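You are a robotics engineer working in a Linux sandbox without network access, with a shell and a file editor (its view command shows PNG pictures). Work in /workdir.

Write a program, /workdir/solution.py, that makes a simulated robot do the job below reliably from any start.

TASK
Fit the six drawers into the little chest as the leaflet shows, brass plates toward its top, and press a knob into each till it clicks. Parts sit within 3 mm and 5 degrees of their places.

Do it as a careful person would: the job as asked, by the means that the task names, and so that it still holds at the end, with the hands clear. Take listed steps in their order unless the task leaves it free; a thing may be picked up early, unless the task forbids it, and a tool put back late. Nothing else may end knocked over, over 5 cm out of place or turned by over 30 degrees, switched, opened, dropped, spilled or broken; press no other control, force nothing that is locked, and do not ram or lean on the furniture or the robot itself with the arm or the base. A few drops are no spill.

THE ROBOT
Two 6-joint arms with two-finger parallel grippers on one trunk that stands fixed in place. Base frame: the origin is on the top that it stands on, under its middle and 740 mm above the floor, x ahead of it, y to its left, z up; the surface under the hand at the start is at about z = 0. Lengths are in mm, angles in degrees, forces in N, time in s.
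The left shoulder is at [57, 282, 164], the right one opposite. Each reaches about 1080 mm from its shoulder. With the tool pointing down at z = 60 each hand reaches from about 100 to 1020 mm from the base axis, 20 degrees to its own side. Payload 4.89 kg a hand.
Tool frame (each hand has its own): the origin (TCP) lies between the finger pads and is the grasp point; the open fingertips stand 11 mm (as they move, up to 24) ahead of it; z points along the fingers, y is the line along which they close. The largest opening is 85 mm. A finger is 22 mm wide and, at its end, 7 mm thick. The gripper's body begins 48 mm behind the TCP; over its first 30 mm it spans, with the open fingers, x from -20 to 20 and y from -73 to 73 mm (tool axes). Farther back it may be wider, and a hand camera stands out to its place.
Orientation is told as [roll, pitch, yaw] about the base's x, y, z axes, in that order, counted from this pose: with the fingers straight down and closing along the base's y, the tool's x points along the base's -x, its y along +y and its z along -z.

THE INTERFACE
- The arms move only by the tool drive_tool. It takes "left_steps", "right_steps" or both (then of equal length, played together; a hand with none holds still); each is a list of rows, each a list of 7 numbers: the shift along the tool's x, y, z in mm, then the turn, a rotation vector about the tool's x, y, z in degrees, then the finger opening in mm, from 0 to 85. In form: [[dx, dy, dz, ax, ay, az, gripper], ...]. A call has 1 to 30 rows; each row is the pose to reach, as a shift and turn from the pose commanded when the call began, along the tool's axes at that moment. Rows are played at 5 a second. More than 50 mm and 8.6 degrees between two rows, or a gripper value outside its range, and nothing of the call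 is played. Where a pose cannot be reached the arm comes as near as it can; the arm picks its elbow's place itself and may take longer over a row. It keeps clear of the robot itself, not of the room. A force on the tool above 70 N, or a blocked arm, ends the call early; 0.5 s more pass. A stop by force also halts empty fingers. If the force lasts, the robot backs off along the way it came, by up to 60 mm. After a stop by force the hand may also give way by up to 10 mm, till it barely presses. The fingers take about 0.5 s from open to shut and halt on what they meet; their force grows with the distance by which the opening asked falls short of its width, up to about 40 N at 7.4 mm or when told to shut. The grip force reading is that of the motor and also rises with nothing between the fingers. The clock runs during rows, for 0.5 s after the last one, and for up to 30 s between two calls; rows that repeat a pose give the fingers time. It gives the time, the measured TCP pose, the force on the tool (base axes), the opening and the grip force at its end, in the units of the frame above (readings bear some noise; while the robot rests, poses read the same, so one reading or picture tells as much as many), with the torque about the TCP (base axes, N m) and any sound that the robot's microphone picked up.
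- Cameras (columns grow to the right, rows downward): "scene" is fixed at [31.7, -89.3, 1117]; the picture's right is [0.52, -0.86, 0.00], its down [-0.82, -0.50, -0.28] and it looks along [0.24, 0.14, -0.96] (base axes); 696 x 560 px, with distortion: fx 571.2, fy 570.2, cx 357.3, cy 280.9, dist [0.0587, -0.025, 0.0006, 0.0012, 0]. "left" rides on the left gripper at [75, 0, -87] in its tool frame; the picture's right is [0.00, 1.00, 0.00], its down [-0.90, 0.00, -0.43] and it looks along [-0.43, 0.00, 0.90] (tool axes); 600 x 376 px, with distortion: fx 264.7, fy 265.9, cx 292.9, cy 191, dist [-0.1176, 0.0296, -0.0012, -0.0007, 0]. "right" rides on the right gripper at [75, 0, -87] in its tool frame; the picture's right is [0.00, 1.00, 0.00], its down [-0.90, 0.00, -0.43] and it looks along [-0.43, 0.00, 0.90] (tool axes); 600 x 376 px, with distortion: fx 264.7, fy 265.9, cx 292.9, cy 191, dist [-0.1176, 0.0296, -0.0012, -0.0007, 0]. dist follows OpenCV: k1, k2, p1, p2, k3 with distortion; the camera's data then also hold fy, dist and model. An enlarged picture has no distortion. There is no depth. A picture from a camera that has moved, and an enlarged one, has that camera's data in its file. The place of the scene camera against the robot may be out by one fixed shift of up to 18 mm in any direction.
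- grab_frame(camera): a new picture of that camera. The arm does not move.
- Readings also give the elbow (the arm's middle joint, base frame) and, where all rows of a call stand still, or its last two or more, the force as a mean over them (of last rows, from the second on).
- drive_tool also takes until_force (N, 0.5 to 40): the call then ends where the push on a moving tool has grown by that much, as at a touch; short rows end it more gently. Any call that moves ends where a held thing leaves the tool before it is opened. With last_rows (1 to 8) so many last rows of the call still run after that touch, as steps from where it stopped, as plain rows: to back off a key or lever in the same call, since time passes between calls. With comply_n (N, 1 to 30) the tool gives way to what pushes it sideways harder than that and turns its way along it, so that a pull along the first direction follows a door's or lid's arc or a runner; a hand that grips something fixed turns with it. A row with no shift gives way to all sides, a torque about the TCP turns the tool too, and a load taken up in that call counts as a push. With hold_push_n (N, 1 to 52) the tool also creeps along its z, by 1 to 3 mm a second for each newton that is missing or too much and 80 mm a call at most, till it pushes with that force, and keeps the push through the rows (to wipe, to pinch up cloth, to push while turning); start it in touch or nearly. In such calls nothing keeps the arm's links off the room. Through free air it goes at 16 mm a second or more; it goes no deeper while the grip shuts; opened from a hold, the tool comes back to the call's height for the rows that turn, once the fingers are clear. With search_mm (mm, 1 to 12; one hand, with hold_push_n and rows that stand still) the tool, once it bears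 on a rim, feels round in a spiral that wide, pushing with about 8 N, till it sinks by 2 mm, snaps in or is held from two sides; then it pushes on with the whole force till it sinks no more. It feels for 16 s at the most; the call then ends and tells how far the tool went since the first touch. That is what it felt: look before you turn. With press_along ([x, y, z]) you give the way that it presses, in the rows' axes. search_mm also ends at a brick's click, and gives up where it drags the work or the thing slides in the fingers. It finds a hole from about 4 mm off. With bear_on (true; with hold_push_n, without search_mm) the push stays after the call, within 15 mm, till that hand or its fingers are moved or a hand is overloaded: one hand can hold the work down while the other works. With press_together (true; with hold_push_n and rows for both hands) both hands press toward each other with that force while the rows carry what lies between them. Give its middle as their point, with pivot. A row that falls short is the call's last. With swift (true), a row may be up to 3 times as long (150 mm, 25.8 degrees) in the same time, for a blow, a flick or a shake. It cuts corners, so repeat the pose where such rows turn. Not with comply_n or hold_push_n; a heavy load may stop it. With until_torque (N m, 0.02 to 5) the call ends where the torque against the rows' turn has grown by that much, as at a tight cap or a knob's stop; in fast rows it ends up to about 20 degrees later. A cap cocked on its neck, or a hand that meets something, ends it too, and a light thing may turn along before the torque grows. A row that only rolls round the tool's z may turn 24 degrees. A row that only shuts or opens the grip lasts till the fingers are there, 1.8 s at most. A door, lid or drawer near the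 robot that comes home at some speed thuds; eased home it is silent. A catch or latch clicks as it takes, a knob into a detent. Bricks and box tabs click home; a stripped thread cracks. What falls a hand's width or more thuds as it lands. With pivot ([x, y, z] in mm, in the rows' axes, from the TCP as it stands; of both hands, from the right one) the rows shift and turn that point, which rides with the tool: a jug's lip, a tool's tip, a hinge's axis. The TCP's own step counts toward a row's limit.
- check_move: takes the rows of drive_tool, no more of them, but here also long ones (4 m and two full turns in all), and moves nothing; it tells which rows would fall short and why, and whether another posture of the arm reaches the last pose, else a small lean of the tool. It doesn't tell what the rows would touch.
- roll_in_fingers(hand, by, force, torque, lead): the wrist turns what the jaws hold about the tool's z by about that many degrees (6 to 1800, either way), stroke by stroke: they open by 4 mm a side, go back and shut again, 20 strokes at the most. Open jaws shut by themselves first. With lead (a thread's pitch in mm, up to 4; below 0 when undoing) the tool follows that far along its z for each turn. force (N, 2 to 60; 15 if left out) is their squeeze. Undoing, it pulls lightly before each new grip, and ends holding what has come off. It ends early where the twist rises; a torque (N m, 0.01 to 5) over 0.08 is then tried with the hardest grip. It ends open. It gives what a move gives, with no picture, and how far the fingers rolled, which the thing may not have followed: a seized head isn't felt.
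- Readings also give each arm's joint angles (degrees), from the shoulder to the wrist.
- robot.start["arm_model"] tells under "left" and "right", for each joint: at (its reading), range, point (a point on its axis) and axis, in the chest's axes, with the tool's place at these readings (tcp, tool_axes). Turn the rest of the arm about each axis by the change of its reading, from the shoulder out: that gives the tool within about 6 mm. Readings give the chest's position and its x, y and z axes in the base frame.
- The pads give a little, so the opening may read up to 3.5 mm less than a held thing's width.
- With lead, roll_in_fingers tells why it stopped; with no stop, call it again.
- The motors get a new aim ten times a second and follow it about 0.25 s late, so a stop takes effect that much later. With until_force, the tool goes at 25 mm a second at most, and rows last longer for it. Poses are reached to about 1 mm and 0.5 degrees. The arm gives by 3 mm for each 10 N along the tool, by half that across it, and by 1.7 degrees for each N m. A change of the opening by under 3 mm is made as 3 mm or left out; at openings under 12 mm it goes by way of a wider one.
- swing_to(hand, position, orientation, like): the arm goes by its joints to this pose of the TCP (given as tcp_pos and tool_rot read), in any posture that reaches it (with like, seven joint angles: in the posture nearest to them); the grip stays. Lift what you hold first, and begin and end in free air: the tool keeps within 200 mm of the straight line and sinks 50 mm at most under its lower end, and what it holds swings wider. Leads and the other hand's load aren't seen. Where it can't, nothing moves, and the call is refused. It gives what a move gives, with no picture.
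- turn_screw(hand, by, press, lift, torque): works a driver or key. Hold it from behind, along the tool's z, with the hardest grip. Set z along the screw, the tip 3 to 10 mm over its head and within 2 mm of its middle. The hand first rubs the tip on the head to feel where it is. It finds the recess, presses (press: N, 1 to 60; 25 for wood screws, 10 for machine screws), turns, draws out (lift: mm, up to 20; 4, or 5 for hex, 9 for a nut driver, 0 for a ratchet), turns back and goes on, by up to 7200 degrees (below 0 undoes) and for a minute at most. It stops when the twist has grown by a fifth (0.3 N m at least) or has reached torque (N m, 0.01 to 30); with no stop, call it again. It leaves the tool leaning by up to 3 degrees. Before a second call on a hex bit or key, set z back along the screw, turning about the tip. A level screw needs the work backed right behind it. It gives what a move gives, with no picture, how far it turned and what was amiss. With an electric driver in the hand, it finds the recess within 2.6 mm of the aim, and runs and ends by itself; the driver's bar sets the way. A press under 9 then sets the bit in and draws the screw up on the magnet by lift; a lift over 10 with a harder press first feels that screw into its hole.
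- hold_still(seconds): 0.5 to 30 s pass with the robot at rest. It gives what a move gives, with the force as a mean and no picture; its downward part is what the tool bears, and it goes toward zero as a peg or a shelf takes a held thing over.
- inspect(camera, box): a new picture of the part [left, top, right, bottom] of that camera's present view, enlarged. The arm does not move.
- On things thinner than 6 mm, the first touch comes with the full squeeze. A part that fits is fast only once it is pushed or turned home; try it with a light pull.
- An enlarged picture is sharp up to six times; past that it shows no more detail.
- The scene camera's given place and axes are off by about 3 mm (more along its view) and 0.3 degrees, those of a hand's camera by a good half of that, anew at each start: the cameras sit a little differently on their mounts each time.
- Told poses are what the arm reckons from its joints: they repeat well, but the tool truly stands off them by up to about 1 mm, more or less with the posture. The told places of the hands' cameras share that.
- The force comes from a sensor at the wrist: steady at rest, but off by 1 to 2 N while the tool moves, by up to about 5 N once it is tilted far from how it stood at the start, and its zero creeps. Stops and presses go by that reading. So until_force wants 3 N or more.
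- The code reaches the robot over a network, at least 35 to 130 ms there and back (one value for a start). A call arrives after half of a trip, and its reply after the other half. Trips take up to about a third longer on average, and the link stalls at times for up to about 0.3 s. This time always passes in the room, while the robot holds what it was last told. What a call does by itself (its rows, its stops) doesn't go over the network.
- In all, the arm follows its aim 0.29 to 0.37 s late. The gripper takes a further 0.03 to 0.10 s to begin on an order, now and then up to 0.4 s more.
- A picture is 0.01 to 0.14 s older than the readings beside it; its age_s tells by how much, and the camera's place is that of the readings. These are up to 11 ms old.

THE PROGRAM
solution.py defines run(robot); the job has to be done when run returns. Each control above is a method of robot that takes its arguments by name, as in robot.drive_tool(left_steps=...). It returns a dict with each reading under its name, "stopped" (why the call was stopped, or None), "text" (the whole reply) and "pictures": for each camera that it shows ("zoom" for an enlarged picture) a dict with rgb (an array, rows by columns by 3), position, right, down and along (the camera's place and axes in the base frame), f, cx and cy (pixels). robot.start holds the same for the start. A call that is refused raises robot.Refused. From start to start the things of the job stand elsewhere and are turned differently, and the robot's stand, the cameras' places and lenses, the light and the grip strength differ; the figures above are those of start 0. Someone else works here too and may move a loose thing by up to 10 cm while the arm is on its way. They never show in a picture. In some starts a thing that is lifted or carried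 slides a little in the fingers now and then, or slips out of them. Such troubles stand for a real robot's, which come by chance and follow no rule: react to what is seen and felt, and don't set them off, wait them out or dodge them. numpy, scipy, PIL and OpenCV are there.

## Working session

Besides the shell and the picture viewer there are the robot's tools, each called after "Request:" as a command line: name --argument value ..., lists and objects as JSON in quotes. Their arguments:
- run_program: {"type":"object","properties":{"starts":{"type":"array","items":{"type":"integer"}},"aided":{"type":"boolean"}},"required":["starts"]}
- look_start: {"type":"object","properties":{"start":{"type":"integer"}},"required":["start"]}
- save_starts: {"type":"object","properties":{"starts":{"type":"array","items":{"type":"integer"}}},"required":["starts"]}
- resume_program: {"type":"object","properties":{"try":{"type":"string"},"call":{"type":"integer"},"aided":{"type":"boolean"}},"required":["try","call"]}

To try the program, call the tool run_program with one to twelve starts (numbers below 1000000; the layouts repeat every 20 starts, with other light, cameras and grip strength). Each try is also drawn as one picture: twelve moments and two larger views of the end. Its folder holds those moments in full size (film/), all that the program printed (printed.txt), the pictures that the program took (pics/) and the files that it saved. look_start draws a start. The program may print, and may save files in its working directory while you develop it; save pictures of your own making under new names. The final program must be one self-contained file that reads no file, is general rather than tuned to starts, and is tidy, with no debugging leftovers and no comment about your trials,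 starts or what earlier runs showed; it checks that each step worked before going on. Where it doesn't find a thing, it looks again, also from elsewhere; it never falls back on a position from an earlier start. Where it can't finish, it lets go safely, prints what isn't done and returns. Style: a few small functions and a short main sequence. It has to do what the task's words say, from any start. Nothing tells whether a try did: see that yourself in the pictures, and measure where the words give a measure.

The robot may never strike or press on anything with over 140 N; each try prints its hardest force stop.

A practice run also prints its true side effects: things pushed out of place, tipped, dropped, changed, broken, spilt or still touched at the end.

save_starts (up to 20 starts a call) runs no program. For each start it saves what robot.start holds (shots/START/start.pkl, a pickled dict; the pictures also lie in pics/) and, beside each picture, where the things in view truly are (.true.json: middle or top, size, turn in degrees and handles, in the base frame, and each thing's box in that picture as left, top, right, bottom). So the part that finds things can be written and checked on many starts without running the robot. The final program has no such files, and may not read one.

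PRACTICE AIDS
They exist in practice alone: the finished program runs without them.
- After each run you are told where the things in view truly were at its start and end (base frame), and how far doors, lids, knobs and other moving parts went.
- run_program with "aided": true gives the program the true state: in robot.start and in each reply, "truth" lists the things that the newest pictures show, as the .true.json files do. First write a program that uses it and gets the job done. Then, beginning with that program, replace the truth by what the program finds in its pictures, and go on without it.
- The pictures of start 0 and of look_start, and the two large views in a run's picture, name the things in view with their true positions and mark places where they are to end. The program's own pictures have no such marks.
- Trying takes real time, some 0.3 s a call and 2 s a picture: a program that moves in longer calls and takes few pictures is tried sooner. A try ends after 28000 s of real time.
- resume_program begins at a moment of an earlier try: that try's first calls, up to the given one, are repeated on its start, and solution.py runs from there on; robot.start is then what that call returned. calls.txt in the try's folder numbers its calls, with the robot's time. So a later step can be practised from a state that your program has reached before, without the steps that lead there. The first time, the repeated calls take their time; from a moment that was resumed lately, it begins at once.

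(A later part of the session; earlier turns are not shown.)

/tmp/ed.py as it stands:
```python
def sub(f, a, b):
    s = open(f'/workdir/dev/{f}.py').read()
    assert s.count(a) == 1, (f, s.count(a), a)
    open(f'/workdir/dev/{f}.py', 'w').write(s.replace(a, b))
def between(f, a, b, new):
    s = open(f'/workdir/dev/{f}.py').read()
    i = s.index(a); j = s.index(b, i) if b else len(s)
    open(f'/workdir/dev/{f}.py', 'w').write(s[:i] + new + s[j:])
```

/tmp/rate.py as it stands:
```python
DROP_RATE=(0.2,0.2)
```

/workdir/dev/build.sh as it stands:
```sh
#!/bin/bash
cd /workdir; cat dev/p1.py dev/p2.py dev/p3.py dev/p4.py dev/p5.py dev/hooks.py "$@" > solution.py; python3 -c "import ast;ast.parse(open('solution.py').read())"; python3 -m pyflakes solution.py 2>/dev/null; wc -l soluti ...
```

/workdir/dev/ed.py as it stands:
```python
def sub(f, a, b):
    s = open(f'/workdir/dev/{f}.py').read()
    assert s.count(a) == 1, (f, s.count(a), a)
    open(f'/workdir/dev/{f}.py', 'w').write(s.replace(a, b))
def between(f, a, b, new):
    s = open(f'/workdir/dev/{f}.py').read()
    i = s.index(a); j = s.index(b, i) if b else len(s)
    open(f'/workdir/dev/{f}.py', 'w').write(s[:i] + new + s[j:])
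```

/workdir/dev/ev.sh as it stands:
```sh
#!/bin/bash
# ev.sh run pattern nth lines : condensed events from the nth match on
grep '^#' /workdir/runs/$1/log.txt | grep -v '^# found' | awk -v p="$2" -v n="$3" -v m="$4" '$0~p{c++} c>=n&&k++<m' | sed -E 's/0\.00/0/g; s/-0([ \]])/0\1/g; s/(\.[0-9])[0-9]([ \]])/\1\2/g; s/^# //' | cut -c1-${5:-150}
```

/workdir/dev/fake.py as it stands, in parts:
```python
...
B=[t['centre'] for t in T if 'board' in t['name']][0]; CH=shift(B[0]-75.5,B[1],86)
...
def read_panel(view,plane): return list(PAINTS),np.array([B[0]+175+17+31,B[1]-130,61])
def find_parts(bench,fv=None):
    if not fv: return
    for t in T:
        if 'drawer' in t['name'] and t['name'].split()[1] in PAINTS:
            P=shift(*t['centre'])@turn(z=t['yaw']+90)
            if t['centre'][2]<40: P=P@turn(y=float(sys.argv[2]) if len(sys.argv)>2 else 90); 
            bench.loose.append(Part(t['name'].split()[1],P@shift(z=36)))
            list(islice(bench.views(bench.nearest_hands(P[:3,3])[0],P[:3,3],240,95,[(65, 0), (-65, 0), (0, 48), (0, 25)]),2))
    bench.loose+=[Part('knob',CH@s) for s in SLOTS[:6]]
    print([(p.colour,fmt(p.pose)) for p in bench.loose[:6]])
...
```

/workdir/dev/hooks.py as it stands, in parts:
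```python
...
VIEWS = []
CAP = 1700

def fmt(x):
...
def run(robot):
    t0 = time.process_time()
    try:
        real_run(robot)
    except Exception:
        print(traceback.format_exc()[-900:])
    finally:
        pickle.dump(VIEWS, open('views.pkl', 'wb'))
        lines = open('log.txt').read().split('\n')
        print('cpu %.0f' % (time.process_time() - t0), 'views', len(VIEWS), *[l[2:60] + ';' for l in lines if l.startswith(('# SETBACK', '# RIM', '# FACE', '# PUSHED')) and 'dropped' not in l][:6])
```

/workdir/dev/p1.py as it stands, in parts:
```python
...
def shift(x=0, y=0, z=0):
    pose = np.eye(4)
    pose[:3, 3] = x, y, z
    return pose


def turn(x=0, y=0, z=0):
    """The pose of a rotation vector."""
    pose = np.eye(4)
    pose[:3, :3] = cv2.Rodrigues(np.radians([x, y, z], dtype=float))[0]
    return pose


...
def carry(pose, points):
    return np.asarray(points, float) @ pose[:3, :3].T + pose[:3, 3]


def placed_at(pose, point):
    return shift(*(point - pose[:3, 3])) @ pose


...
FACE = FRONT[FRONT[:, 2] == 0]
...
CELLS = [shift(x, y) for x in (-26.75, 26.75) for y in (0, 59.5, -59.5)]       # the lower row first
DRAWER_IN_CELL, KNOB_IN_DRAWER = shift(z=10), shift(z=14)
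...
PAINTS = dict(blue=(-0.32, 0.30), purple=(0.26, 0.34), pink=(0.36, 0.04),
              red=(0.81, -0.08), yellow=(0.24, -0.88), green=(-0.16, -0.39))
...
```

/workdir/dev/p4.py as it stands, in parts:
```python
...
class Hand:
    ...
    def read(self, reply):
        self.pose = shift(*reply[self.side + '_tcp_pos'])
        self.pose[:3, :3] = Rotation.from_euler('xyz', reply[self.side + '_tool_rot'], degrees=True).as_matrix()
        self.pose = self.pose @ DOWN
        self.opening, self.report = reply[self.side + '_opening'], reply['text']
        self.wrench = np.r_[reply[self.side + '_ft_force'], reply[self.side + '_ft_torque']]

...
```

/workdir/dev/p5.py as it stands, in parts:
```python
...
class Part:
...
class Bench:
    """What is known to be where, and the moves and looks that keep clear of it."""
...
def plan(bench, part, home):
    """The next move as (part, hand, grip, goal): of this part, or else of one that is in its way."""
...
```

```bash
cd /workdir; dev/build.sh; cat > dev/tplan.py <<'EOF'
src=open('/workdir/dev/fake.py').read()
exec(src[:src.index('def find_parts')])
b=Bench(robot); b.chest=CH; b.sheet=shift(B[0]+175+17+31,B[1]-130,61)@turn(y=-63)
for h in b.hands: h.aim=h.pose=h.rest
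b.fitted=[Part(c,CH@cell@DRAWER_IN_CELL) for c,cell in zip(PAINTS,CELLS)]
b.fitted+=[Part('knob',b.fitted[i].pose@KNOB_IN_DRAWER) for i in (2,5,0)]
home=b.fitted[1].pose@KNOB_IN_DRAWER
def K(x,y,z,slant,way=0): return placed_at(turn(z=way)@turn(y=slant),carry(CH,(x,y,z-86)))
for name,P in [('head on chest',K(5,30,102.7,180,20)),('head on board',K(120,200,21.7,180,50)),('head on rack',K(-45,305,33.7,180,0)),
   ('lying on chest',K(25,25,106,66,60)),('lying on chest2',K(25,25,106,90,180)),('lying beside chest',K(0,118,25,90,0)),('lying beside chest peg in',K(0,128,25,90,90)),('lying beside chest peg out',K(0,118,25,90,-90)),
   ('near side of chest',K(-90,0,25,90,90)),('far side of chest',K(88,30,25,66,100)),('beside rack',K(-4,270,25,66,100)),('beside rack head',K(-4,270,21.7,180,100)),('rack near side',K(-65,270,25,90,80)),
   ('off near edge',K(-112,200,10,90,90)),('off near edge2',K(-150,100,10,66,10)),('gutter',K(261,-100,17.5,90,-90)),('off side',K(100,-442,10,90,0))]:
    part=Part('knob',P); b.loose=[part]; t=time.time()
    try:
        _,h,g,goal=plan(b,part,home); print(name,'->',h.side,g.lean,g.cost,fmt(P@g.pose),'goal',fmt(goal),'%.1fs'%(time.time()-t))
    except Setback as e: print(name,'NO GRIP','%.1fs'%(time.time()-t))
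EOF
python3 dev/tplan.py 0 | cut -c1-170
```

```text
1387 solution.py
head on chest -> left -135.0 30 <[264.9 103.2 121.0] yaw -10 tilt 45>v goal <[366.3 289.0 24.9] tilt 90 to 30 xz -0.87> 5.0s
head on board -> left 140.0 30 <[361.2 272.0 40.8] yaw 20 tilt 40>v goal <[385.5 398.2 24.9] tilt 90 to -120 xz 0.87> 3.7s
head on rack -> left -135.0 30 <[209.8 389.1 52.0] yaw 60 tilt 45>v goal <[363.5 381.8 25.0] tilt 90 to 60 xz -0.50> 2.6s
lying on chest -> left -35.0 10 <[277.6 105.4 124.2] yaw 60 tilt 31>v goal <[222.8 134.5 110.0 0.00 0.00 0.00]> 0.6s
lying on chest2 -> left -40.0 10 <[262.6 100.0 121.2] yaw -180 tilt 50>v goal <[222.8 134.5 110.0 0.00 0.00 0.00]> 0.5s
lying beside chest -> left -90.0 60 <[242.0 193.0 44.5] yaw -90 tilt 0> goal <[355.5 441.8 25.0] tilt 90 to 120 xz -1.00> 4.3s
lying beside chest peg in -> right -40.0 10 <[249.5 214.9 40.2] yaw 90 tilt 50>v goal <[222.8 134.5 110.0 0.00 0.00 60.0]> 0.5s
lying beside chest peg out -> left -90.0 10 <[249.5 197.0 43.9] yaw -90 tilt 0> goal <[366.3 439.0 25.0] tilt 90 to 30 xz -1.00> 1.9s
near side of chest -> left -90.0 60 <[149.8 67.5 41.9] yaw 0 tilt 30>v goal <[389.5 352.9 24.9] tilt 90 to 90 xz -0.87> 4.2s
far side of chest NO GRIP 2.4s
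beside rack NO GRIP 1.8s
beside rack head -> left -120.0 30 <[260.2 347.6 36.6] yaw 10 tilt 60>v goal <[363.5 441.8 24.9] tilt 90 to 60 xz 0.00> 6.3s
rack near side -> right -90.0 60 <[168.5 340.2 37.5] yaw -10 tilt 50>v goal <[352.7 349.0 25.0] tilt 90 to 150 xz -0.50> 2.6s
off near edge -> right -90.0 60 <[127.8 267.5 26.9] yaw 0 tilt 30>v goal <[352.7 289.0 24.9] tilt 90 to 150 xz -0.87> 2.9s
off near edge2 -> left 70.0 10 <[102.1 175.5 29.1] yaw -170 tilt 4>v goal <[351.6 285.0 25.0] tilt 90 to 180 xz -1.00> 2.0s
gutter -> right 90.0 60 <[510.5 -17.5 37.0] yaw 0 tilt 0> goal <[419.5 -262.9 25.0] tilt 90 to -90 xz -1.00> 3.5s
off side -> right -90.0 60 <[342.0 -376.7 26.9] yaw -90 tilt 30>v goal <[359.5 -277.1 24.9] tilt 90 to 90 xz -0.87> 3.2s
```

```bash
cd /workdir; python3 - <<'EOF'
exec(open('/workdir/dev/ed.py').read())
sub('hooks', "    except Exception:\n", "    except RuntimeError as e:\n        print(e)\n    except Exception:\n")
between('hooks', "        print('cpu %.0f'", None, "        print('cpu %.0f' % (time.process_time() - t0), 'setbacks', sum(l.startswith('# SETBACK') for l in lines))\n")
EOF
cat > dev/sum.sh <<'EOF'
#!/bin/bash
# sum.sh RUN : one paragraph of setbacks for each start
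for d in /workdir/runs/$1_start*; do echo -n "== ${d##*start}: "; grep '^# SETBACK\|^# DROPPED\|^# RIM\|^# FACE\|^# PUSHED\|^# ROLL' $d/log.txt | sed -E 's/^# (SETBACK )?//; s/DROPPED at <\[([^]]*)\].* (v[0-9]+)/DROP(\1)\2/; s/\.[0-9]+//g; s/ (a|the) (part|fingers|knob|arm)//; s/ was found//; s/ out of the fingers//' | grep -v dropped | awk '{k=$0; sub(/ v[0-9]+$/,"",k); if(k==p){n++} else {if(n>1)printf "x%d",n; printf "; %s",$0; n=1}; p=k} END{if(n>1)printf "x%d",n}' | cut -c3-600; echo; done | grep -v '^$'
EOF
chmod +x dev/sum.sh; echo "DROP_RATE=(0.1,0.35)" > /tmp/rate.py; sed -i 's/^CAP = 1700/CAP = 1500/' dev/hooks.py; dev/build.sh; python3 dev/fake.py 0 | tail -2; dev/build.sh dev/drop.py /tmp/rate.py
```

```text
1389 solution.py
cpu 13 setbacks 0
412.9999999999997 306 67
1423 solution.py
```

Request:
run_program --starts '[128,129,130,131,132,133,134,135,136,137,138,139]'

```text
start 128: the program ran to its end; ended at 835 s after 612 calls; force stops 0; side effects: none; picture: runs/014_start128/film.png
truly, at the start (base frame, mm): small red drawer middle [268.0, -281.0, 51.0], turned 84.0 degrees; small yellow drawer middle [420.0, 279.0, 51.0], turned 32.0 degrees; small green drawer middle [326.0, -401.0, 51.0], turned -46.0 degrees; small blue drawer middle [370.0, 176.0, 51.0], turned -175.0 degrees; small purple drawer middle [362.0, 420.0, 51.0], turned 172.0 degrees; small pink drawer middle [413.0, 71.0, 51.0], turned 161.0 degrees; small wooden knob middle [215.0, 225.0, 33.0], turned -90.0 degrees; small wooden knob middle [215.0, 295.0, 33.0], turned -90.0 degrees; small wooden knob middle [215.0, 365.0, 33.0], turned -90.0 degrees; small wooden knob middle [215.0, -175.0, 33.0], turned -90.0 degrees; small wooden knob middle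 [215.0, -245.0, 33.0], turned -90.0 degrees; small wooden knob middle [215.0, -315.0, 33.0], turned -90.0 degrees; chest leaflet middle [610.0, 25.0, 133.0], turned -90.0 degrees
truly, at the end (base frame, mm): small red drawer middle [276.0, 83.0, 60.0], turned -90.0 degrees; small yellow drawer middle [276.0, 25.0, 60.0], turned -90.0 degrees; small green drawer middle [276.0, -35.0, 60.0], turned -90.0 degrees; small blue drawer middle [222.0, 84.0, 60.0], turned -90.0 degrees; small purple drawer middle [223.0, 24.0, 60.0], turned -90.0 degrees; small pink drawer middle [223.0, -35.0, 60.0], turned -90.0 degrees; small wooden knob middle [276.0, 25.0, 102.0], turned -18.0 degrees; small wooden knob middle [276.0, 83.0, 102.0], turned -89.0 degrees; small wooden knob middle [218.0, 86.0, 105.0], turned -56.0 degrees; small wooden knob middle [223.0, 24.0, 102.0], turned -60.0 degrees; small wooden knob middle [223.0, -35.0, 102.0], turned -30.0 degrees; small wooden knob middle [276.0, -35.0, 102.0], turned -90.0 degrees
cpu 90 setbacks 3

start 129: the program ran to its end; ended at 724 s after 502 calls; force stops 0; side effects: none; picture: runs/014_start129/film.png
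truly, at the start (base frame, mm): small red drawer middle [340.0, -277.0, 51.0], turned -176.0 degrees; small yellow drawer middle [345.0, 275.0, 51.0], turned -66.0 degrees; small green drawer middle [366.0, -360.0, 51.0], turned -137.0 degrees; small blue drawer middle [472.0, -49.0, 51.0], turned -31.0 degrees; small purple drawer middle [370.0, 413.0, 51.0], turned -97.0 degrees; small pink drawer middle [475.0, -193.0, 51.0], turned -36.0 degrees; small wooden knob middle [265.0, 225.0, 33.0], turned -90.0 degrees; small wooden knob middle [265.0, 295.0, 33.0], turned -90.0 degrees; small wooden knob middle [265.0, 365.0, 33.0], turned -90.0 degrees; small wooden knob middle [265.0, -175.0, 33.0], turned -90.0 degrees; small wooden knob middle [265.0, -245.0, 33.0], turned -90.0 degrees; small wooden knob middle [265.0, -315.0, 33.0], turned -90.0 degrees; chest leaflet middle [660.0, 25.0, 133.0], turned -90.0 degrees; little chest middle [296.0, 25.0, 54.0], turned -90.0 degrees; chest carrying board middle [375.0, 25.0, 14.0], turned -90.0 degrees
truly, at the end (base frame, mm): small red drawer middle [325.0, 83.0, 60.0], turned -90.0 degrees; small yellow drawer middle [326.0, 25.0, 60.0], turned -90.0 degrees; small green drawer middle [326.0, -34.0, 60.0], turned -90.0 degrees; small blue drawer middle [272.0, 83.0, 60.0], turned -90.0 degrees; small purple drawer middle [273.0, 24.0, 60.0], turned -90.0 degrees; small pink drawer middle [274.0, -35.0, 60.0], turned -90.0 degrees; small wooden knob middle [272.0, 83.0, 102.0], turned -120.0 degrees; small wooden knob middle [273.0, 24.0, 102.0], turned -60.0 degrees
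cpu 72 setbacks 3

start 130: the program ran to its end; ended at 1500 s after 1086 calls; force stops 0; side effects: none; picture: runs/014_start130/film.png
truly, at the start (base frame, mm): small red drawer middle [350.0, -399.0, 51.0], turned 30.0 degrees; small yellow drawer middle [350.0, 219.0, 51.0], turned 1.0 degrees; small green drawer middle [440.0, -410.0, 51.0], turned 13.0 degrees; small blue drawer middle [465.0, 176.0, 51.0], turned -69.0 degrees; small purple drawer middle [407.0, 361.0, 51.0], turned -122.0 degrees; small pink drawer middle [442.0, -185.0, 51.0], turned 69.0 degrees; small wooden knob middle [265.0, 175.0, 33.0], turned -90.0 degrees; small wooden knob middle [265.0, 245.0, 33.0], turned -90.0 degrees; small wooden knob middle [265.0, 315.0, 33.0], turned -90.0 degrees; small wooden knob middle [265.0, -225.0, 33.0], turned -90.0 degrees; small wooden knob middle [265.0, -295.0, 33.0], turned -90.0 degrees; small wooden knob middle [265.0, -365.0, 33.0], turned -90.0 degrees; chest leaflet middle [664.0, -5.0, 133.0], turned -89.0 degrees; chest carrying board middle [375.0, -25.0, 14.0], turned -90.0 degrees; little chest middle [296.0, -25.0, 54.0], turned -90.0 degrees
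truly, at the end (base frame, mm): small red drawer middle [327.0, 33.0, 60.0], turned -90.0 degrees; small yellow drawer middle [328.0, -25.0, 60.0], turned -90.0 degrees; small green drawer middle [327.0, -85.0, 60.0], turned -90.0 degrees; small blue drawer middle [472.0, 125.0, 39.0], turned -120.0 degrees; small purple drawer middle [274.0, -26.0, 60.0], turned -90.0 degrees; small pink drawer middle [274.0, -84.0, 60.0], turned -90.0 degrees; small wooden knob middle [255.0, 187.0, 37.0], turned -161.0 degrees; small wooden knob middle [265.0, 245.0, 33.0], turned -90.0 degrees; small wooden knob middle [265.0, 315.0, 33.0], turned -90.0 degrees; small wooden knob middle [327.0, -85.0, 102.0], turned -60.0 degrees; small wooden knob middle [561.0, -194.0, 10.0], turned 80.0 degrees; small wooden knob middle [274.0, -84.0, 102.0], turned -60.0 degrees
Not done: the blue drawer is not in its cell.
time cap
cpu 308 setbacks 13

start 131: the program ran to its end; ended at 967 s after 691 calls; force stops 0; side effects: none; picture: runs/014_start131/film.png
truly, at the start (base frame, mm): small red drawer middle [374.0, -259.0, 51.0], turned -127.0 degrees; small yellow drawer middle [458.0, 336.0, 51.0], turned 10.0 degrees; small green drawer middle [403.0, -370.0, 51.0], turned -134.0 degrees; small blue drawer middle [478.0, 87.0, 51.0], turned 116.0 degrees; small purple drawer middle [374.0, 272.0, 51.0], turned 109.0 degrees; small pink drawer middle [430.0, -135.0, 51.0], turned -9.0 degrees; small wooden knob middle [265.0, 225.0, 33.0], turned -90.0 degrees; small wooden knob middle [265.0, 295.0, 33.0], turned -90.0 degrees; small wooden knob middle [265.0, 365.0, 33.0], turned -90.0 degrees; small wooden knob middle [265.0, -175.0, 33.0],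 turned -90.0 degrees; small wooden knob middle [265.0, -245.0, 33.0], turned -90.0 degrees; small wooden knob middle [265.0, -315.0, 33.0], turned -90.0 degrees; chest leaflet middle [660.0, 25.0, 133.0], turned -90.0 degrees; little chest middle [296.0, 25.0, 54.0], turned -90.0 degrees; chest carrying board middle [375.0, 25.0, 14.0], turned -90.0 degrees
truly, at the end (base frame, mm): small red drawer middle [325.0, 84.0, 60.0], turned -89.0 degrees; small yellow drawer middle [326.0, 25.0, 60.0], turned -89.0 degrees; small green drawer middle [326.0, -34.0, 60.0], turned -89.0 degrees; small blue drawer middle [272.0, 83.0, 60.0], turned -89.0 degrees; small purple drawer middle [273.0, 24.0, 60.0], turned -89.0 degrees; small pink drawer middle [274.0, -35.0, 60.0], turned -89.0 degrees; small wooden knob middle [326.0, 25.0, 102.0], turned -120.0 degrees; small wooden knob middle [325.0, 84.0, 102.0], turned -120.0 degrees; small wooden knob middle [272.0, 83.0, 102.0], turned -82.0 degrees; small wooden knob middle [326.0, -34.0, 102.0], turned -91.0 degrees; small wooden knob middle [273.0, 24.0, 102.0], turned -108.0 degrees; small wooden knob middle [274.0, -35.0, 102.0], turned -65.0 degrees
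cpu 101 setbacks 5

start 132: the program ran to its end; ended at 1503 s after 1072 calls; force stops 0; side effects: none; picture: runs/014_start132/film.png
truly, at the start (base frame, mm): small red drawer middle [439.0, -255.0, 51.0], turned -21.0 degrees; small yellow drawer middle [335.0, 525.0, 24.0], turned -135.0 degrees; small green drawer middle [421.0, -347.0, 51.0], turned -28.0 degrees; small blue drawer middle [435.0, 84.0, 51.0], turned -141.0 degrees; small purple drawer middle [430.0, 288.0, 51.0], turned -149.0 degrees; small pink drawer middle [351.0, -126.0, 51.0], turned -149.0 degrees; small wooden knob middle [265.0, 225.0, 33.0], turned -90.0 degrees; small wooden knob middle [265.0, 295.0, 33.0], turned -90.0 degrees; small wooden knob middle [265.0, 365.0, 33.0], turned -90.0 degrees; small wooden knob middle [265.0, -175.0, 33.0], turned -90.0 degrees; small wooden knob middle [265.0, -245.0, 33.0], turned -90.0 degrees; chest leaflet middle [660.0, 25.0, 133.0], turned -90.0 degrees; little chest middle [296.0, 25.0, 54.0], turned -90.0 degrees; chest carrying board middle [375.0, 25.0, 14.0], turned -90.0 degrees
truly, at the end (base frame, mm): small red drawer middle [326.0, 84.0, 60.0], turned -89.0 degrees; small yellow drawer middle [327.0, 25.0, 60.0], turned -89.0 degrees; small green drawer middle [328.0, -34.0, 60.0], turned -89.0 degrees; small blue drawer middle [273.0, 83.0, 60.0], turned -90.0 degrees; small purple drawer middle [274.0, 24.0, 60.0], turned -90.0 degrees; small pink drawer middle [275.0, -35.0, 60.0], turned -89.0 degrees; small wooden knob middle [265.0, 225.0, 33.0], turned -90.0 degrees; small wooden knob middle [265.0, 295.0, 33.0], turned -90.0 degrees; small wooden knob middle [265.0, 365.0, 33.0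], turned -90.0 degrees; little chest middle [296.0, 25.0, 54.0], turned -89.0 degrees; chest carrying board middle [375.0, 25.0, 14.0], turned -90.0 degrees
Not done: the purple drawer has no knob.
Not done: the yellow drawer has no knob.
time cap
cpu 323 setbacks 16

start 133: the program ran to its end; ended at 938 s after 704 calls; force stops 0; side effects: none; picture: runs/014_start133/film.png
truly, at the start (base frame, mm): small red drawer middle [413.0, -228.0, 51.0], turned -45.0 degrees; small yellow drawer middle [308.0, 361.0, 51.0], turned -13.0 degrees; small green drawer middle [328.0, -326.0, 51.0], turned 108.0 degrees; small blue drawer middle [383.0, 248.0, 51.0], turned 178.0 degrees; small purple drawer middle [264.0, 498.0, 51.0], turned 132.0 degrees; small pink drawer middle [406.0, 152.0, 51.0], turned 130.0 degrees; small wooden knob middle [215.0, 275.0, 33.0], turned -90.0 degrees; small wooden knob middle [215.0, 345.0, 33.0], turned -90.0 degrees; small wooden knob middle [215.0, 415.0, 33.0], turned -90.0 degrees; small wooden knob middle [215.0, -125.0, 33.0], turned -90.0 degrees; small wooden knob middle [215.0, -195.0, 33.0], turned -90.0 degrees; small wooden knob middle [215.0, -265.0, 33.0], turned -90.0 degrees; chest leaflet middle [610.0, 75.0, 133.0], turned -90.0 degrees
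truly, at the end (base frame, mm): small red drawer middle [275.0, 133.0, 60.0], turned -89.0 degrees; small yellow drawer middle [276.0, 74.0, 60.0], turned -89.0 degrees; small green drawer middle [277.0, 15.0, 60.0], turned -89.0 degrees; small blue drawer middle [223.0, 133.0, 60.0], turned -89.0 degrees; small purple drawer middle [223.0, 74.0, 60.0], turned -89.0 degrees; small wooden knob middle [276.0, 74.0, 102.0], turned -88.0 degrees; small wooden knob middle [223.0, 133.0, 102.0], turned 136.0 degrees; small wooden knob middle [275.0, 133.0, 102.0], turned -120.0 degrees; small wooden knob middle [223.0, 74.0, 102.0], turned 53.0 degrees
cpu 107 setbacks 5

start 134: the program ran to its end; ended at 717 s after 489 calls; force stops 0; side effects: none; picture: runs/014_start134/film.png
truly, at the start (base frame, mm): small red drawer middle [411.0, -211.0, 51.0], turned 26.0 degrees; small yellow drawer middle [446.0, 311.0, 51.0], turned 172.0 degrees; small green drawer middle [473.0, -321.0, 51.0], turned -42.0 degrees; small blue drawer middle [431.0, -76.0, 51.0], turned 39.0 degrees; small purple drawer middle [412.0, 407.0, 51.0], turned -157.0 degrees; small pink drawer middle [472.0, 159.0, 51.0], turned -126.0 degrees; small wooden knob middle [265.0, 225.0, 33.0], turned -90.0 degrees; small wooden knob middle [265.0, 295.0, 33.0], turned -90.0 degrees; small wooden knob middle [265.0, 365.0, 33.0], turned -90.0 degrees; small wooden knob middle [265.0, -175.0, 33.0], turned -90.0 degrees; small wooden knob middle [265.0, -245.0, 33.0], turned -90.0 degrees; small wooden knob middle [265.0, -315.0, 33.0], turned -90.0 degrees; chest leaflet middle [661.0, 58.0, 133.0], turned -90.0 degrees; chest carrying board middle [375.0, 25.0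, 14.0], turned -90.0 degrees; little chest middle [296.0, 25.0, 54.0], turned -90.0 degrees
truly, at the end (base frame, mm): small red drawer middle [326.0, 85.0, 60.0], turned -90.0 degrees; small yellow drawer middle [327.0, 26.0, 60.0], turned -90.0 degrees; small green drawer middle [327.0, -33.0, 60.0], turned -90.0 degrees; small blue drawer middle [273.0, 84.0, 60.0], turned -89.0 degrees; small purple drawer middle [273.0, 25.0, 60.0], turned -89.0 degrees; small pink drawer middle [274.0, -34.0, 60.0], turned -89.0 degrees; small wooden knob middle [273.0, 25.0, 102.0], turned -85.0 degrees; small wooden knob middle [326.0, 85.0, 102.0], turned 136.0 degrees; small wooden knob middle [273.0, 84.0, 102.0], turned -87.0 degrees; small wooden knob middle [327.0, 26.0, 102.0], turned -91.0 degrees; small wooden knob middle [327.0, -33.0, 102.0], turned -59.0 degrees; small wooden knob middle [274.0, -34.0, 102.0], turned -59.0 degrees
cpu 103 setbacks 2

start 135: the program ran to its end; ended at 542 s after 388 calls; force stops 0; side effects: none; picture: runs/014_start135/film.png
truly, at the start (base frame, mm): small red drawer middle [384.0, -253.0, 51.0], turned 57.0 degrees; small yellow drawer middle [300.0, 301.0, 51.0], turned 82.0 degrees; small green drawer middle [355.0, -390.0, 51.0], turned -33.0 degrees; small blue drawer middle [383.0, 128.0, 51.0], turned 78.0 degrees; small purple drawer middle [346.0, 443.0, 51.0], turned -80.0 degrees; small pink drawer middle [368.0, -28.0, 51.0], turned -174.0 degrees; small wooden knob middle [215.0, 225.0, 33.0], turned -90.0 degrees; small wooden knob middle [215.0, 295.0, 33.0], turned -90.0 degrees; small wooden knob middle [215.0, 365.0, 33.0], turned -90.0 degrees; small wooden knob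 middle [215.0, -175.0, 33.0], turned -90.0 degrees; small wooden knob middle [215.0, -245.0, 33.0], turned -90.0 degrees; small wooden knob middle [215.0, -315.0, 33.0], turned -90.0 degrees; chest leaflet middle [612.0, 8.0, 133.0], turned -90.0 degrees; chest carrying board middle [325.0, 25.0, 14.0], turned -90.0 degrees; little chest middle [246.0, 25.0, 54.0], turned -90.0 degrees
truly, at the end (base frame, mm): small red drawer middle [277.0, 83.0, 60.0], turned -90.0 degrees; small yellow drawer middle [278.0, 24.0, 60.0], turned -90.0 degrees; small green drawer middle [278.0, -35.0, 60.0], turned -90.0 degrees; small blue drawer middle [224.0, 83.0, 60.0], turned -90.0 degrees; small purple drawer middle [224.0, 25.0, 60.0], turned -90.0 degrees; small pink drawer middle [224.0, -35.0, 60.0], turned -90.0 degrees; small wooden knob middle [224.0, 25.0, 102.0], turned -118.0 degrees; small wooden knob middle [224.0, 83.0, 102.0], turned -89.0 degrees; small wooden knob middle [277.0, 83.0, 102.0], turned -91.0 degrees; small wooden knob middle [278.0, 24.0, 102.0], turned -63.0 degrees; small wooden knob middle [278.0, -35.0, 102.0], turned -59.0 degrees; small wooden knob middle [224.0, -35.0, 102.0], turned -61.0 degrees
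cpu 48 setbacks 1

start 136: the program ran to its end; ended at 721 s after 527 calls; force stops 0; side effects: none; picture: runs/014_start136/film.png
truly, at the start (base frame, mm): small red drawer middle [353.0, -337.0, 51.0], turned -179.0 degrees; small yellow drawer middle [453.0, 323.0, 51.0], turned 164.0 degrees; small green drawer middle [469.0, -317.0, 51.0], turned -121.0 degrees; small blue drawer middle [404.0, -62.0, 51.0], turned 94.0 degrees; small purple drawer middle [326.0, 388.0, 51.0], turned 10.0 degrees; small pink drawer middle [464.0, -191.0, 51.0], turned -70.0 degrees; small wooden knob middle [265.0, 175.0, 33.0], turned -90.0 degrees; small wooden knob middle [265.0, 245.0, 33.0], turned -90.0 degrees; small wooden knob middle [265.0, 315.0, 33.0], turned -90.0 degrees; small wooden knob middle [265.0, -225.0, 33.0], turned -90.0 degrees; small wooden knob middle [265.0, -295.0, 33.0], turned -90.0 degrees; small wooden knob middle [265.0, -365.0, 33.0], turned -90.0 degrees; chest leaflet middle [667.0, -10.0, 133.0], turned -90.0 degrees; little chest middle [296.0, -25.0, 54.0], turned -90.0 degrees; chest carrying board middle [375.0, -25.0, 14.0], turned -90.0 degrees
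truly, at the end (base frame, mm): small red drawer middle [326.0, 35.0, 60.0], turned -90.0 degrees; small yellow drawer middle [327.0, -24.0, 60.0], turned -90.0 degrees; small green drawer middle [327.0, -83.0, 60.0], turned -90.0 degrees; small blue drawer middle [273.0, 35.0, 60.0], turned -90.0 degrees; small purple drawer middle [274.0, -24.0, 60.0], turned -90.0 degrees; small pink drawer middle [274.0, -83.0, 60.0], turned -90.0 degrees; small wooden knob middle [326.0, 35.0, 102.0], turned -90.0 degrees; small wooden knob middle [274.0, -24.0, 102.0], turned -150.0 degrees; small wooden knob middle [273.0, 35.0, 102.0], turned -147.0 degrees
cpu 78 setbacks 2

start 137: the program ran to its end; ended at 672 s after 479 calls; force stops 0; side effects: none; picture: runs/014_start137/film.png
truly, at the start (base frame, mm): small red drawer middle [333.0, -362.0, 51.0], turned 136.0 degrees; small yellow drawer middle [480.0, 213.0, 51.0], turned -88.0 degrees; small green drawer middle [375.0, -511.0, 24.0], turned -5.0 degrees; small blue drawer middle [385.0, 167.0, 51.0], turned 40.0 degrees; small purple drawer middle [398.0, 361.0, 51.0], turned 6.0 degrees; small pink drawer middle [450.0, -171.0, 51.0], turned -10.0 degrees; small wooden knob middle [265.0, 175.0, 33.0], turned -90.0 degrees; small wooden knob middle [265.0, 245.0, 33.0], turned -90.0 degrees; small wooden knob middle [265.0, 315.0, 33.0], turned -90.0 degrees; small wooden knob middle [265.0, -225.0, 33.0], turned -90.0 degrees; small wooden knob middle [265.0, -295.0, 33.0], turned -90.0 degrees; small wooden knob middle [265.0, -365.0, 33.0], turned -90.0 degrees; chest leaflet middle [660.0, -25.0, 133.0], turned -90.0 degrees; little chest middle [296.0, -25.0, 54.0],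 turned -90.0 degrees; chest carrying board middle [375.0, -25.0, 14.0], turned -90.0 degrees
truly, at the end (base frame, mm): small red drawer middle [327.0, 34.0, 60.0], turned -90.0 degrees; small yellow drawer middle [327.0, -24.0, 60.0], turned -90.0 degrees; small green drawer middle [327.0, -83.0, 60.0], turned -90.0 degrees; small blue drawer middle [274.0, 35.0, 60.0], turned -90.0 degrees; small purple drawer middle [274.0, -24.0, 60.0], turned -90.0 degrees; small pink drawer middle [274.0, -83.0, 60.0], turned -90.0 degrees; small wooden knob middle [274.0, -24.0, 102.0], turned -117.0 degrees; small wooden knob middle [327.0, 34.0, 102.0], turned -117.0 degrees; small wooden knob middle [274.0, 35.0, 102.0], turned -111.0 degrees; small wooden knob middle [327.0, -24.0, 102.0], turned -161.0 degrees; small wooden knob middle [327.0, -83.0, 102.0], turned -59.0 degrees; small wooden knob middle [274.0, -83.0, 102.0], turned -59.0 degrees
cpu 76 setbacks 1

start 138: the program ran to its end; ended at 577 s after 420 calls; force stops 0; side effects: none; picture: runs/014_start138/film.png
truly, at the start (base frame, mm): small red drawer middle [296.0, -376.0, 51.0], turned 44.0 degrees; small yellow drawer middle [414.0, 326.0, 51.0], turned 177.0 degrees; small green drawer middle [417.0, -347.0, 51.0], turned 17.0 degrees; small blue drawer middle [371.0, 176.0, 51.0], turned -133.0 degrees; small purple drawer middle [295.0, 322.0, 51.0], turned -113.0 degrees; small pink drawer middle [417.0, -48.0, 51.0], turned -57.0 degrees; small wooden knob middle [215.0, 175.0, 33.0], turned -90.0 degrees; small wooden knob middle [215.0, 245.0, 33.0], turned -90.0 degrees; small wooden knob middle [215.0, 315.0, 33.0], turned -90.0 degrees; small wooden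 knob middle [215.0, -225.0, 33.0], turned -90.0 degrees; small wooden knob middle [215.0, -295.0, 33.0], turned -90.0 degrees; small wooden knob middle [215.0, -365.0, 33.0], turned -90.0 degrees; chest leaflet middle [610.0, -25.0, 133.0], turned -90.0 degrees; chest carrying board middle [325.0, -25.0, 14.0], turned -90.0 degrees
truly, at the end (base frame, mm): small red drawer middle [277.0, 33.0, 60.0], turned -90.0 degrees; small yellow drawer middle [277.0, -25.0, 60.0], turned -90.0 degrees; small green drawer middle [277.0, -84.0, 60.0], turned -90.0 degrees; small blue drawer middle [224.0, 33.0, 60.0], turned -90.0 degrees; small purple drawer middle [224.0, -25.0, 60.0], turned -90.0 degrees; small pink drawer middle [224.0, -84.0, 60.0], turned -90.0 degrees; small wooden knob middle [224.0, -25.0, 102.0], turned -119.0 degrees; small wooden knob middle [224.0, 33.0, 102.0], turned -149.0 degrees; small wooden knob middle [277.0, 33.0, 102.0], turned 3.0 degrees; small wooden knob middle [277.0, -25.0, 102.0], turned -91.0 degrees; small wooden knob middle [277.0, -84.0, 102.0], turned -92.0 degrees; small wooden knob middle [224.0, -84.0, 102.0], turned -91.0 degrees
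cpu 54 setbacks 1

start 139: the program ran to its end; ended at 1042 s after 753 calls; force stops 0; side effects: none; picture: runs/014_start139/film.png
truly, at the start (base frame, mm): small red drawer middle [290.0, -303.0, 51.0], turned -112.0 degrees; small yellow drawer middle [306.0, 450.0, 51.0], turned 171.0 degrees; small green drawer middle [412.0, -214.0, 51.0], turned 125.0 degrees; small blue drawer middle [379.0, 257.0, 51.0], turned 3.0 degrees; small purple drawer middle [413.0, 399.0, 51.0], turned -176.0 degrees; small pink drawer middle [331.0, -120.0, 51.0], turned -48.0 degrees; small wooden knob middle [215.0, 275.0, 33.0], turned -90.0 degrees; small wooden knob middle [215.0, 345.0, 33.0], turned -90.0 degrees; small wooden knob middle [215.0, 415.0, 33.0], turned -90.0 degrees; small wooden knob middle [215.0, -125.0, 33.0], turned -90.0 degrees; small wooden knob middle [215.0, -195.0, 33.0], turned -90.0 degrees; small wooden knob middle [215.0, -265.0, 33.0], turned -90.0 degrees; chest leaflet middle [610.0, 75.0, 133.0], turned -90.0 degrees; chest carrying board middle [325.0, 75.0, 14.0], turned -90.0 degrees; little chest middle [246.0, 75.0, 54.0], turned -90.0 degrees
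truly, at the end (base frame, mm): small red drawer middle [276.0, 133.0, 60.0], turned -89.0 degrees; small yellow drawer middle [277.0, 74.0, 60.0], turned -89.0 degrees; small green drawer middle [277.0, 16.0, 60.0], turned -89.0 degrees; small blue drawer middle [222.0, 133.0, 60.0], turned -89.0 degrees; small purple drawer middle [223.0, 74.0, 60.0], turned -89.0 degrees; small pink drawer middle [224.0, 15.0, 60.0], turned -89.0 degrees; small wooden knob middle [223.0, 74.0, 102.0], turned -85.0 degrees; small wooden knob middle [222.0, 133.0, 102.0], turned -89.0 degrees; small wooden knob middle [276.0, 133.0, 102.0], turned -149.0 degrees; small wooden knob middle [277.0, 74.0, 102.0], turned 162.0 degrees; small wooden knob middle [224.0, 15.0, 102.0], turned -16.0 degrees; small wooden knob middle [277.0, 16.0, 102.0], turned 72.0 degrees
cpu 135 setbacks 5
```

```bash
cd /workdir; dev/sum.sh 014; echo; grep -n '^# plan knob' runs/014_start128/log.txt | cut -c1-170
```

```text
== 128: blue is not where it was v28; DROP(214 225 147)v68; DROP(238 103 148)v89; PUSHED True False 2 v108
== 129: DROP(473 -193 189)v33; DROP(286 -25 152)v62; PUSHED True True -2 v77; DROP(321 70 151)v80; PUSHED True True -1 v90
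== 130: blue is not where it was v28; DROP(344 56 188)v37; blue met something on the way in v48x5; pink slipped v121; DROP(337 54 189)v139; DROP(302 -185 142)v177; knob no grip v194x3
== 131: pink is not where it was v33; DROP(268 -285 121)v60; DROPPED at <[321 -79 147] yaw 22 tilt 0>  1, 0], [0, 0, 1]]; DROPPED at <[348 -158 175] yaw -243 tilt 17>v  1, 0], [0, 0, 1]]; PUSHED True True -1 v97; DROP(277 219 135)v102; PUSHED True True -0 v124
== 132: DROP(285 -236 127)v59; knob no grip v73x15
== 133: DROPPED at <[342 200 188] yaw -54 tilt 0>  1, 0], [0, 0, 1]]; DROP(215 -194 132)v62; PUSHED True True -1 v77; DROPPED at <[224 -18 177] yaw 45 tilt 0>  1, 0], [0, 0, 1]]; DROP(222 315 134)v95; knob met something on the way in v109; PUSHED True True -1 v119
== 134: DROPPED at <[280 159 145] yaw -19 tilt 0>  1, 0], [0, 0, 1]]; knob no grip v71; PUSHED True True -1 v88
== 135: DROP(214 -174 125)v57
== 136: DROP(274 -338 120)v53; PUSHED True True -2 v68; DROP(276 41 150)v73; PUSHED True True -1 v91
== 137: DROPPED at <[303 -120 177] yaw 30 tilt 0>  1, 0], [0, 0, 1]]
== 138: RIM 61 v41x2; DROP(217 314 117)v65; PUSHED True True -0 v75
== 139: DROP(241 -156 130)v53; DROP(231 30 152)v68; PUSHED True True -1 v85; DROPPED at <[250 -18 177] yaw 45 tilt 0>  1, 0], [0, 0, 1]]; PUSHED True True -2 v105; DROP(289 150 148)v110; knob is not where it was v124; PUSHED True True -1 v134

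182:# plan knob right 20 10.0 0 <[217.9 -313.3 57.5] yaw 30 tilt 10>v <[278.1 -32.3 126.5] yaw 30 tilt 10>v <[275.6 -33.7 110.4 0.00 0.00 0.05]> v61
201:# plan knob right 20 0.00 0 <[215.3 -244.7 57.7] yaw 0 tilt 0> <[222.3 -33.4 126.7] yaw 60 tilt 0> <[222.3 -33.4 110.4 0.00 0.00 60.1]> v63
218:# plan knob right 20 0.00 0 <[215.2 -174.7 57.7] yaw 30 tilt 0> <[222.9 24.9 126.7] yaw 60 tilt 0> <[222.9 24.9 110.4 0.00 0.00 30.1]> v65
236:# plan knob left 20 0.00 0 <[214.5 225.3 57.7] yaw -30 tilt 0> <[276.0 26.0 126.7] yaw -30 tilt 0> <[276.0 26.0 110.4 0.00 0.00 -0.35]> v67
266:# plan knob left 20 75.0 10 <[163.6 162.1 46.0] yaw -39 tilt 9>v <[374.5 287.3 42.6] yaw 30 tilt 15>v <[382.0 291.7 25.4] tilt 90 to -150 xz -1.00> v78
290:# plan knob left 20 -40.0 10 <[372.6 285.7 40.4] yaw -148 tilt 50>v <[262.9 33.7 122.3] yaw -30 tilt 40>v <[276.0 26.0 110.4 0.00 0.00 -30.4]> v84
310:# plan knob left 20 10.0 0 <[216.9 293.9 57.5] yaw -30 tilt 10>v <[278.8 82.4 126.5] yaw -30 tilt 10>v <[276.3 83.8 110.4 0.00 0.00 -0.10]> v86
329:# plan knob left 20 15.0 0 <[217.9 363.2 57.2] yaw -30 tilt 15>v <[226.3 82.7 126.2] yaw -30 tilt 15>v <[222.6 84.8 110.4 0.00 0.00 0.08]> v88
355:# plan knob left 20 -90.0 10 <[433.0 111.3 44.5] yaw -128 tilt 0> <[362.8 295.6 44.2] yaw 0 tilt 0> <[366.8 295.6 25.4] tilt 90 to 0 xz -1.00> v96
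379:# plan knob left 20 -40.0 10 <[378.1 295.7 40.3] yaw 1 tilt 50>v <[209.4 92.4 122.3] yaw -30 tilt 40>v <[222.6 84.8 110.4 0.00 0.00 -29.9]> v102
```

```bash
cd /workdir; sed -n '379,420p' runs/014_start128/log.txt | cut -c1-150 | grep -v '^  l .* o 85'; echo; dev/ev.sh 014_start130 DROPPED 1 26; echo; dev/ev.sh 014_start130 DROPPED 3 12; echo;  dev/ev.sh 014_start132 DROPPED 1 12
```

```text
# plan knob left 20 -40.0 10 <[378.1 295.7 40.3] yaw 1 tilt 50>v <[209.4 92.4 122.3] yaw -30 tilt 40>v <[222.6 84.8 110.4 0.00 0.00 -29.9]> v102
  l 766.1 <[416.4 296.3 71.8] yaw 1 tilt 50>v err [-0.00 0.13 -0.67] F [-1.8 1.3 0.60] o 31.6 
# hover knob [0.16 -0.14 0.33 -0.08 -1.7 0.13] 0.65 v103
  l 767.6 <[403.4 295.8 60.9] yaw 1 tilt 50>v err [0.46 -0.07 0.16] F [-1.4 1.6 0.30] o 31.6 
  l 770.2 <[378.4 295.3 40.1] yaw 1 tilt 50>v err [-0.03 -0.28 -0.07] F [-1.6 1.2 0.50] o 31.6 feel 
  l 771.4 <[378.5 295.3 40.1] yaw 1 tilt 50>v err [0.07 -0.23 -0.06] F [-1.2 1.2 0.80] o 19.5 
  l 772.5 <[378.6 295.3 54.9] yaw 1 tilt 50>v err [0.17 -0.28 -0.27] F [-1.4 1.1 -0.40] o 19.5 
  l 777.7 <[223.5 84.5 147.6] yaw -30 tilt 40>v err [0.16 0.16 -0.62] F [1.1 1.0 1.4] o 19.5 
# load knob [0.06 0.28 0.56 0.00 0.00 0.00] 0.71 0 5 v104
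# hole [0.29 0.00 0.41 0.00 0.00 -0.06] 0.98 v104
  l 779.3 <[209.6 91.8 137.9] yaw -30 tilt 40>v err [0.03 -0.32 -0.16] F [1.6 0.30 1.0] o 19.5 
  l 781.5 <[209.7 91.8 129.9] yaw -30 tilt 40>v err [0.13 -0.32 10.8] F [1.0 0.70 2.0] o 19.5 feel ["stopped in row 8 (left hand): the force on the to
# peck 7.8 [-5.2 -0.21 -5.8 -0.12 0.10 -0.02] v104
  l 798.9 <[206.4 94.2 121.7] yaw -29 tilt 40>v err [-3.3 2.4 -8.2] F [5.2 1.0 10.1] o 19.5 feel ['the left tool went since the first touch: [-3.2, 2.
# searched -0.36 [3.1 0.22 -2.2 -0.63 -0.30 -0.63] v104
  l 801.0 <[206.4 94.2 121.7] yaw -29 tilt 40>v err [0.00 0.00 0.00] F [0.80 0.00 1.2] o 26.5 
  l 802.3 <[174.9 112.5 160.7] yaw -30 tilt 40>v err [-0.42 1.00 -2.9] F [1.0 0.00 0.10] o 26.5 
# seen knob [-0.59 0.21 -1.8 -0.19 -0.10 0.00] 0.47 v105
# examine knob [222.9 84.8 112.8] 2 <[223.6 84.0 107.1] tilt 72 to -20 xz -0.94> 0.86 v107
# examine knob [222.9 84.8 112.8] 3 <[223.6 83.9 106.7] tilt 72 to -21 xz -0.95> 0.87 v108
  l 823.1 <[223.5 83.6 143.2] yaw -43 tilt 0> err [-0.10 -0.29 0.18] F [0.60 0.90 0.60] o 0.0 
  l 825.4 <[226.7 82.2 139.3] yaw -43 tilt 1> err [3.1 -1.7 16.1] F [0.60 0.80 2.9] o 0.0 feel ["stopped in row 7 (left hand): the force on the tool c
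# PUSHED True False 2.3 v108
  l 826.7 <[223.2 83.5 191.4] yaw -43 tilt 0> err [-0.40 -0.39 -0.62] F [0.80 0.20 0.00] o 0.0 
  l 828.1 <[223.2 83.5 191.3] yaw -43 tilt 0> err [0.00 0.00 -0.10] F [0.90 0.20 0.00] o 50.3 
  l 829.3 <[223.2 83.5 191.3] yaw -43 tilt 0> err [0.00 -0.00 -0.05] F [0.90 0.40 0.10] o 57.7 
  l 830.4 <[223.0 83.7 230.9] yaw -43 tilt 0> err [-0.19 0.38 -0.43] F [0.70 0.50 -0.30] o 57.7 

DROPPED at <[344.6 56.3 188.5] yaw 5 tilt 0>  v37
SETBACK blue dropped v37
examine blue [285.0 75.5 135.0] 2 <[273.1 151.4 41.8] tilt 94 to 120 xz 1.00> 0.75 v43
examine blue [285.0 75.5 135.0] 3 <[273.0 151.4 40.9] tilt 94 to 121 xz 1.00> 0.71 v44
examine blue [285.0 75.5 135.0] 4 <[272.9 152.3 39.2] tilt 93 to 121 xz 1.00> 0.66 v45
examine yellow [351.4 215.2 65.0] 2 <[349.5 219.3 87.3 -0.45 -0.03 91.1]> 0.84 v47
plan blue left 57 90.0 0 <[275.3 147.9 51.6] yaw -59 tilt 4>v <[443.4 140.6 50.8] yaw -30 tilt 0> <[439.1 143.1 40.4] tilt 90 to 150 xz 1.00> v47
hover blue [0.11 0.19 -2.2 -0.92 -4.5 -0.63] 0.77 v48
SETBACK blue the fingers met something on the way in v48
examine blue [285.1 75.0 135.0] 2 <[273.2 151.3 42.4] tilt 94 to 120 xz 1.00> 0.75 v54
examine blue [285.1 75.0 135.0] 3 <[273.3 151.4 41.7] tilt 94 to 121 xz 1.00> 0.70 v55
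examine blue [285.1 75.0 135.0] 4 <[273.4 151.3 42.7] tilt 94 to 121 xz 1.00> 0.67 v56
examine yellow [351.1 216.6 65.0] 2 <[349.4 220.9 87.5 -0.36 -0.07 88.4]> 0.83 v58
plan blue left 57 85.0 0 <[275.1 148.5 53.4] yaw -59 tilt 9>v <[442.6 141.1 50.8] yaw -30 tilt 5>v <[439.1 143.1 40.4] tilt 90 to 150 xz 1.00> v58
hover blue [-1.1 -0.17 -1.5 -0.38 -4.1 0.51] 0.86 v59
SETBACK blue the fingers met something on the way in v59
examine blue [285.1 75.7 135.0] 2 <[273.2 151.3 42.1] tilt 95 to 120 xz 1.00> 0.74 v65
examine blue [285.1 75.7 135.0] 3 <[273.1 151.4 41.9] tilt 94 to 121 xz 1.00> 0.71 v66
examine blue [285.1 75.7 135.0] 4 <[272.4 153.0 39.8] tilt 91 to 121 xz 1.00> 0.66 v67
examine yellow [352.0 217.1 65.0] 2 <[350.0 221.1 87.5 -0.41 -0.11 88.6]> 0.83 v69
examine knob [473.8 -216.7 30.0] 2 None 0 v71
examine knob [473.8 -216.7 30.0] 3 None 0 v72
plan blue left 57 85.0 0 <[274.8 148.6 52.6] yaw -59 tilt 9>v <[442.6 141.1 50.8] yaw -30 tilt 5>v <[439.1 143.1 40.4] tilt 90 to 150 xz 1.00> v72
hover blue [-0.53 0.33 -1.8 -0.66 -4.2 0.15] 0.86 v73
SETBACK blue the fingers met something on the way in v73
examine blue [285.2 75.6 135.0] 2 <[273.2 151.2 42.1] tilt 94 to 120 xz 1.00> 0.76 v79

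DROPPED at <[302.1 -185.2 142.3] yaw 15 tilt 0>  v177
SETBACK knob dropped v177
examine blue [441.9 147.6 65.0] 2 <[440.7 142.7 41.2] tilt 87 to 150 xz 1.00> 0.81 v183
examine blue [441.9 147.6 65.0] 3 <[440.9 142.7 41.0] tilt 87 to 150 xz -1.00> 0.76 v184
examine blue [441.9 147.6 65.0] 4 <[440.7 142.8 41.0] tilt 87 to 150 xz -1.00> 0.78 v185
examine knob [248.5 206.9 30.0] 2 <[252.2 194.3 36.9] tilt 92 to 113 xz 1.00> 0.72 v187
examine knob [248.5 206.9 30.0] 3 <[252.2 194.4 37.1] tilt 93 to 113 xz -1.00> 0.70 v188
examine knob [248.5 206.9 30.0] 4 <[252.1 194.4 37.4] tilt 92 to 113 xz -1.00> 0.71 v189
examine knob [549.2 -199.1 30.0] 2 <[561.5 -201.0 9.0] tilt 97 to -86 xz -0.99> 0.72 v191
examine knob [549.2 -199.1 30.0] 3 <[561.7 -201.0 8.8] tilt 98 to -85 xz 0.99> 0.73 v192
plan knob right 20 0 0 <[266.2 -225.1 57.2] yaw 0 tilt 0> <[326.1 -83.3 126.2] yaw 30 tilt 0> <[326.1 -83.3 109.9 0 0 30.0]> v192
hover knob [-1.7 -0.02 0.22 -0 -0.01 0.10] 0.84 v193

DROPPED at <[285.6 -236.3 127.0] yaw 8 tilt 0>  v59
SETBACK knob dropped v59
examine knob [253.9 -232.3 30.0] 2 <[253.9 -230.9 38.6] tilt 70 to 125 xz 0.93> 0.79 v65
examine knob [253.9 -232.3 30.0] 3 <[253.9 -231.0 39.1] tilt 68 to 126 xz -0.92> 0.80 v66
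examine knob [311.9 -93.8 30.0] 2 <[311.8 -94.8 25.6] tilt 91 to -163 xz 0.97> 0.71 v68
examine knob [311.9 -93.8 30.0] 3 <[311.6 -94.7 26.2] tilt 89 to -163 xz -1.00> 0.73 v69
plan knob right 20 -35.0 10 <[249.9 -225.5 57.1] yaw -234 tilt 33>v <[314.5 -41.4 123.0] yaw 30 tilt 35>v <[326.7 -34.3 109.9 0 0 30.1]> v69
hover knob [0.16 0.08 0 0.23 -1.7 0.04] 0.89 v70
load knob [0.10 -0.08 0.93 -0 -0 0] 0.82 0 5 v71
hole [-0.35 0.45 0.45 0 0 0.32] 0.74 v71
peck 8.6 [-5.2 -0.30 -6.8 0.07 0.20 -0.04] v71
searched 0.75 [0.04 0.12 -0.95 0.09 -1.5 0.12] v71
```

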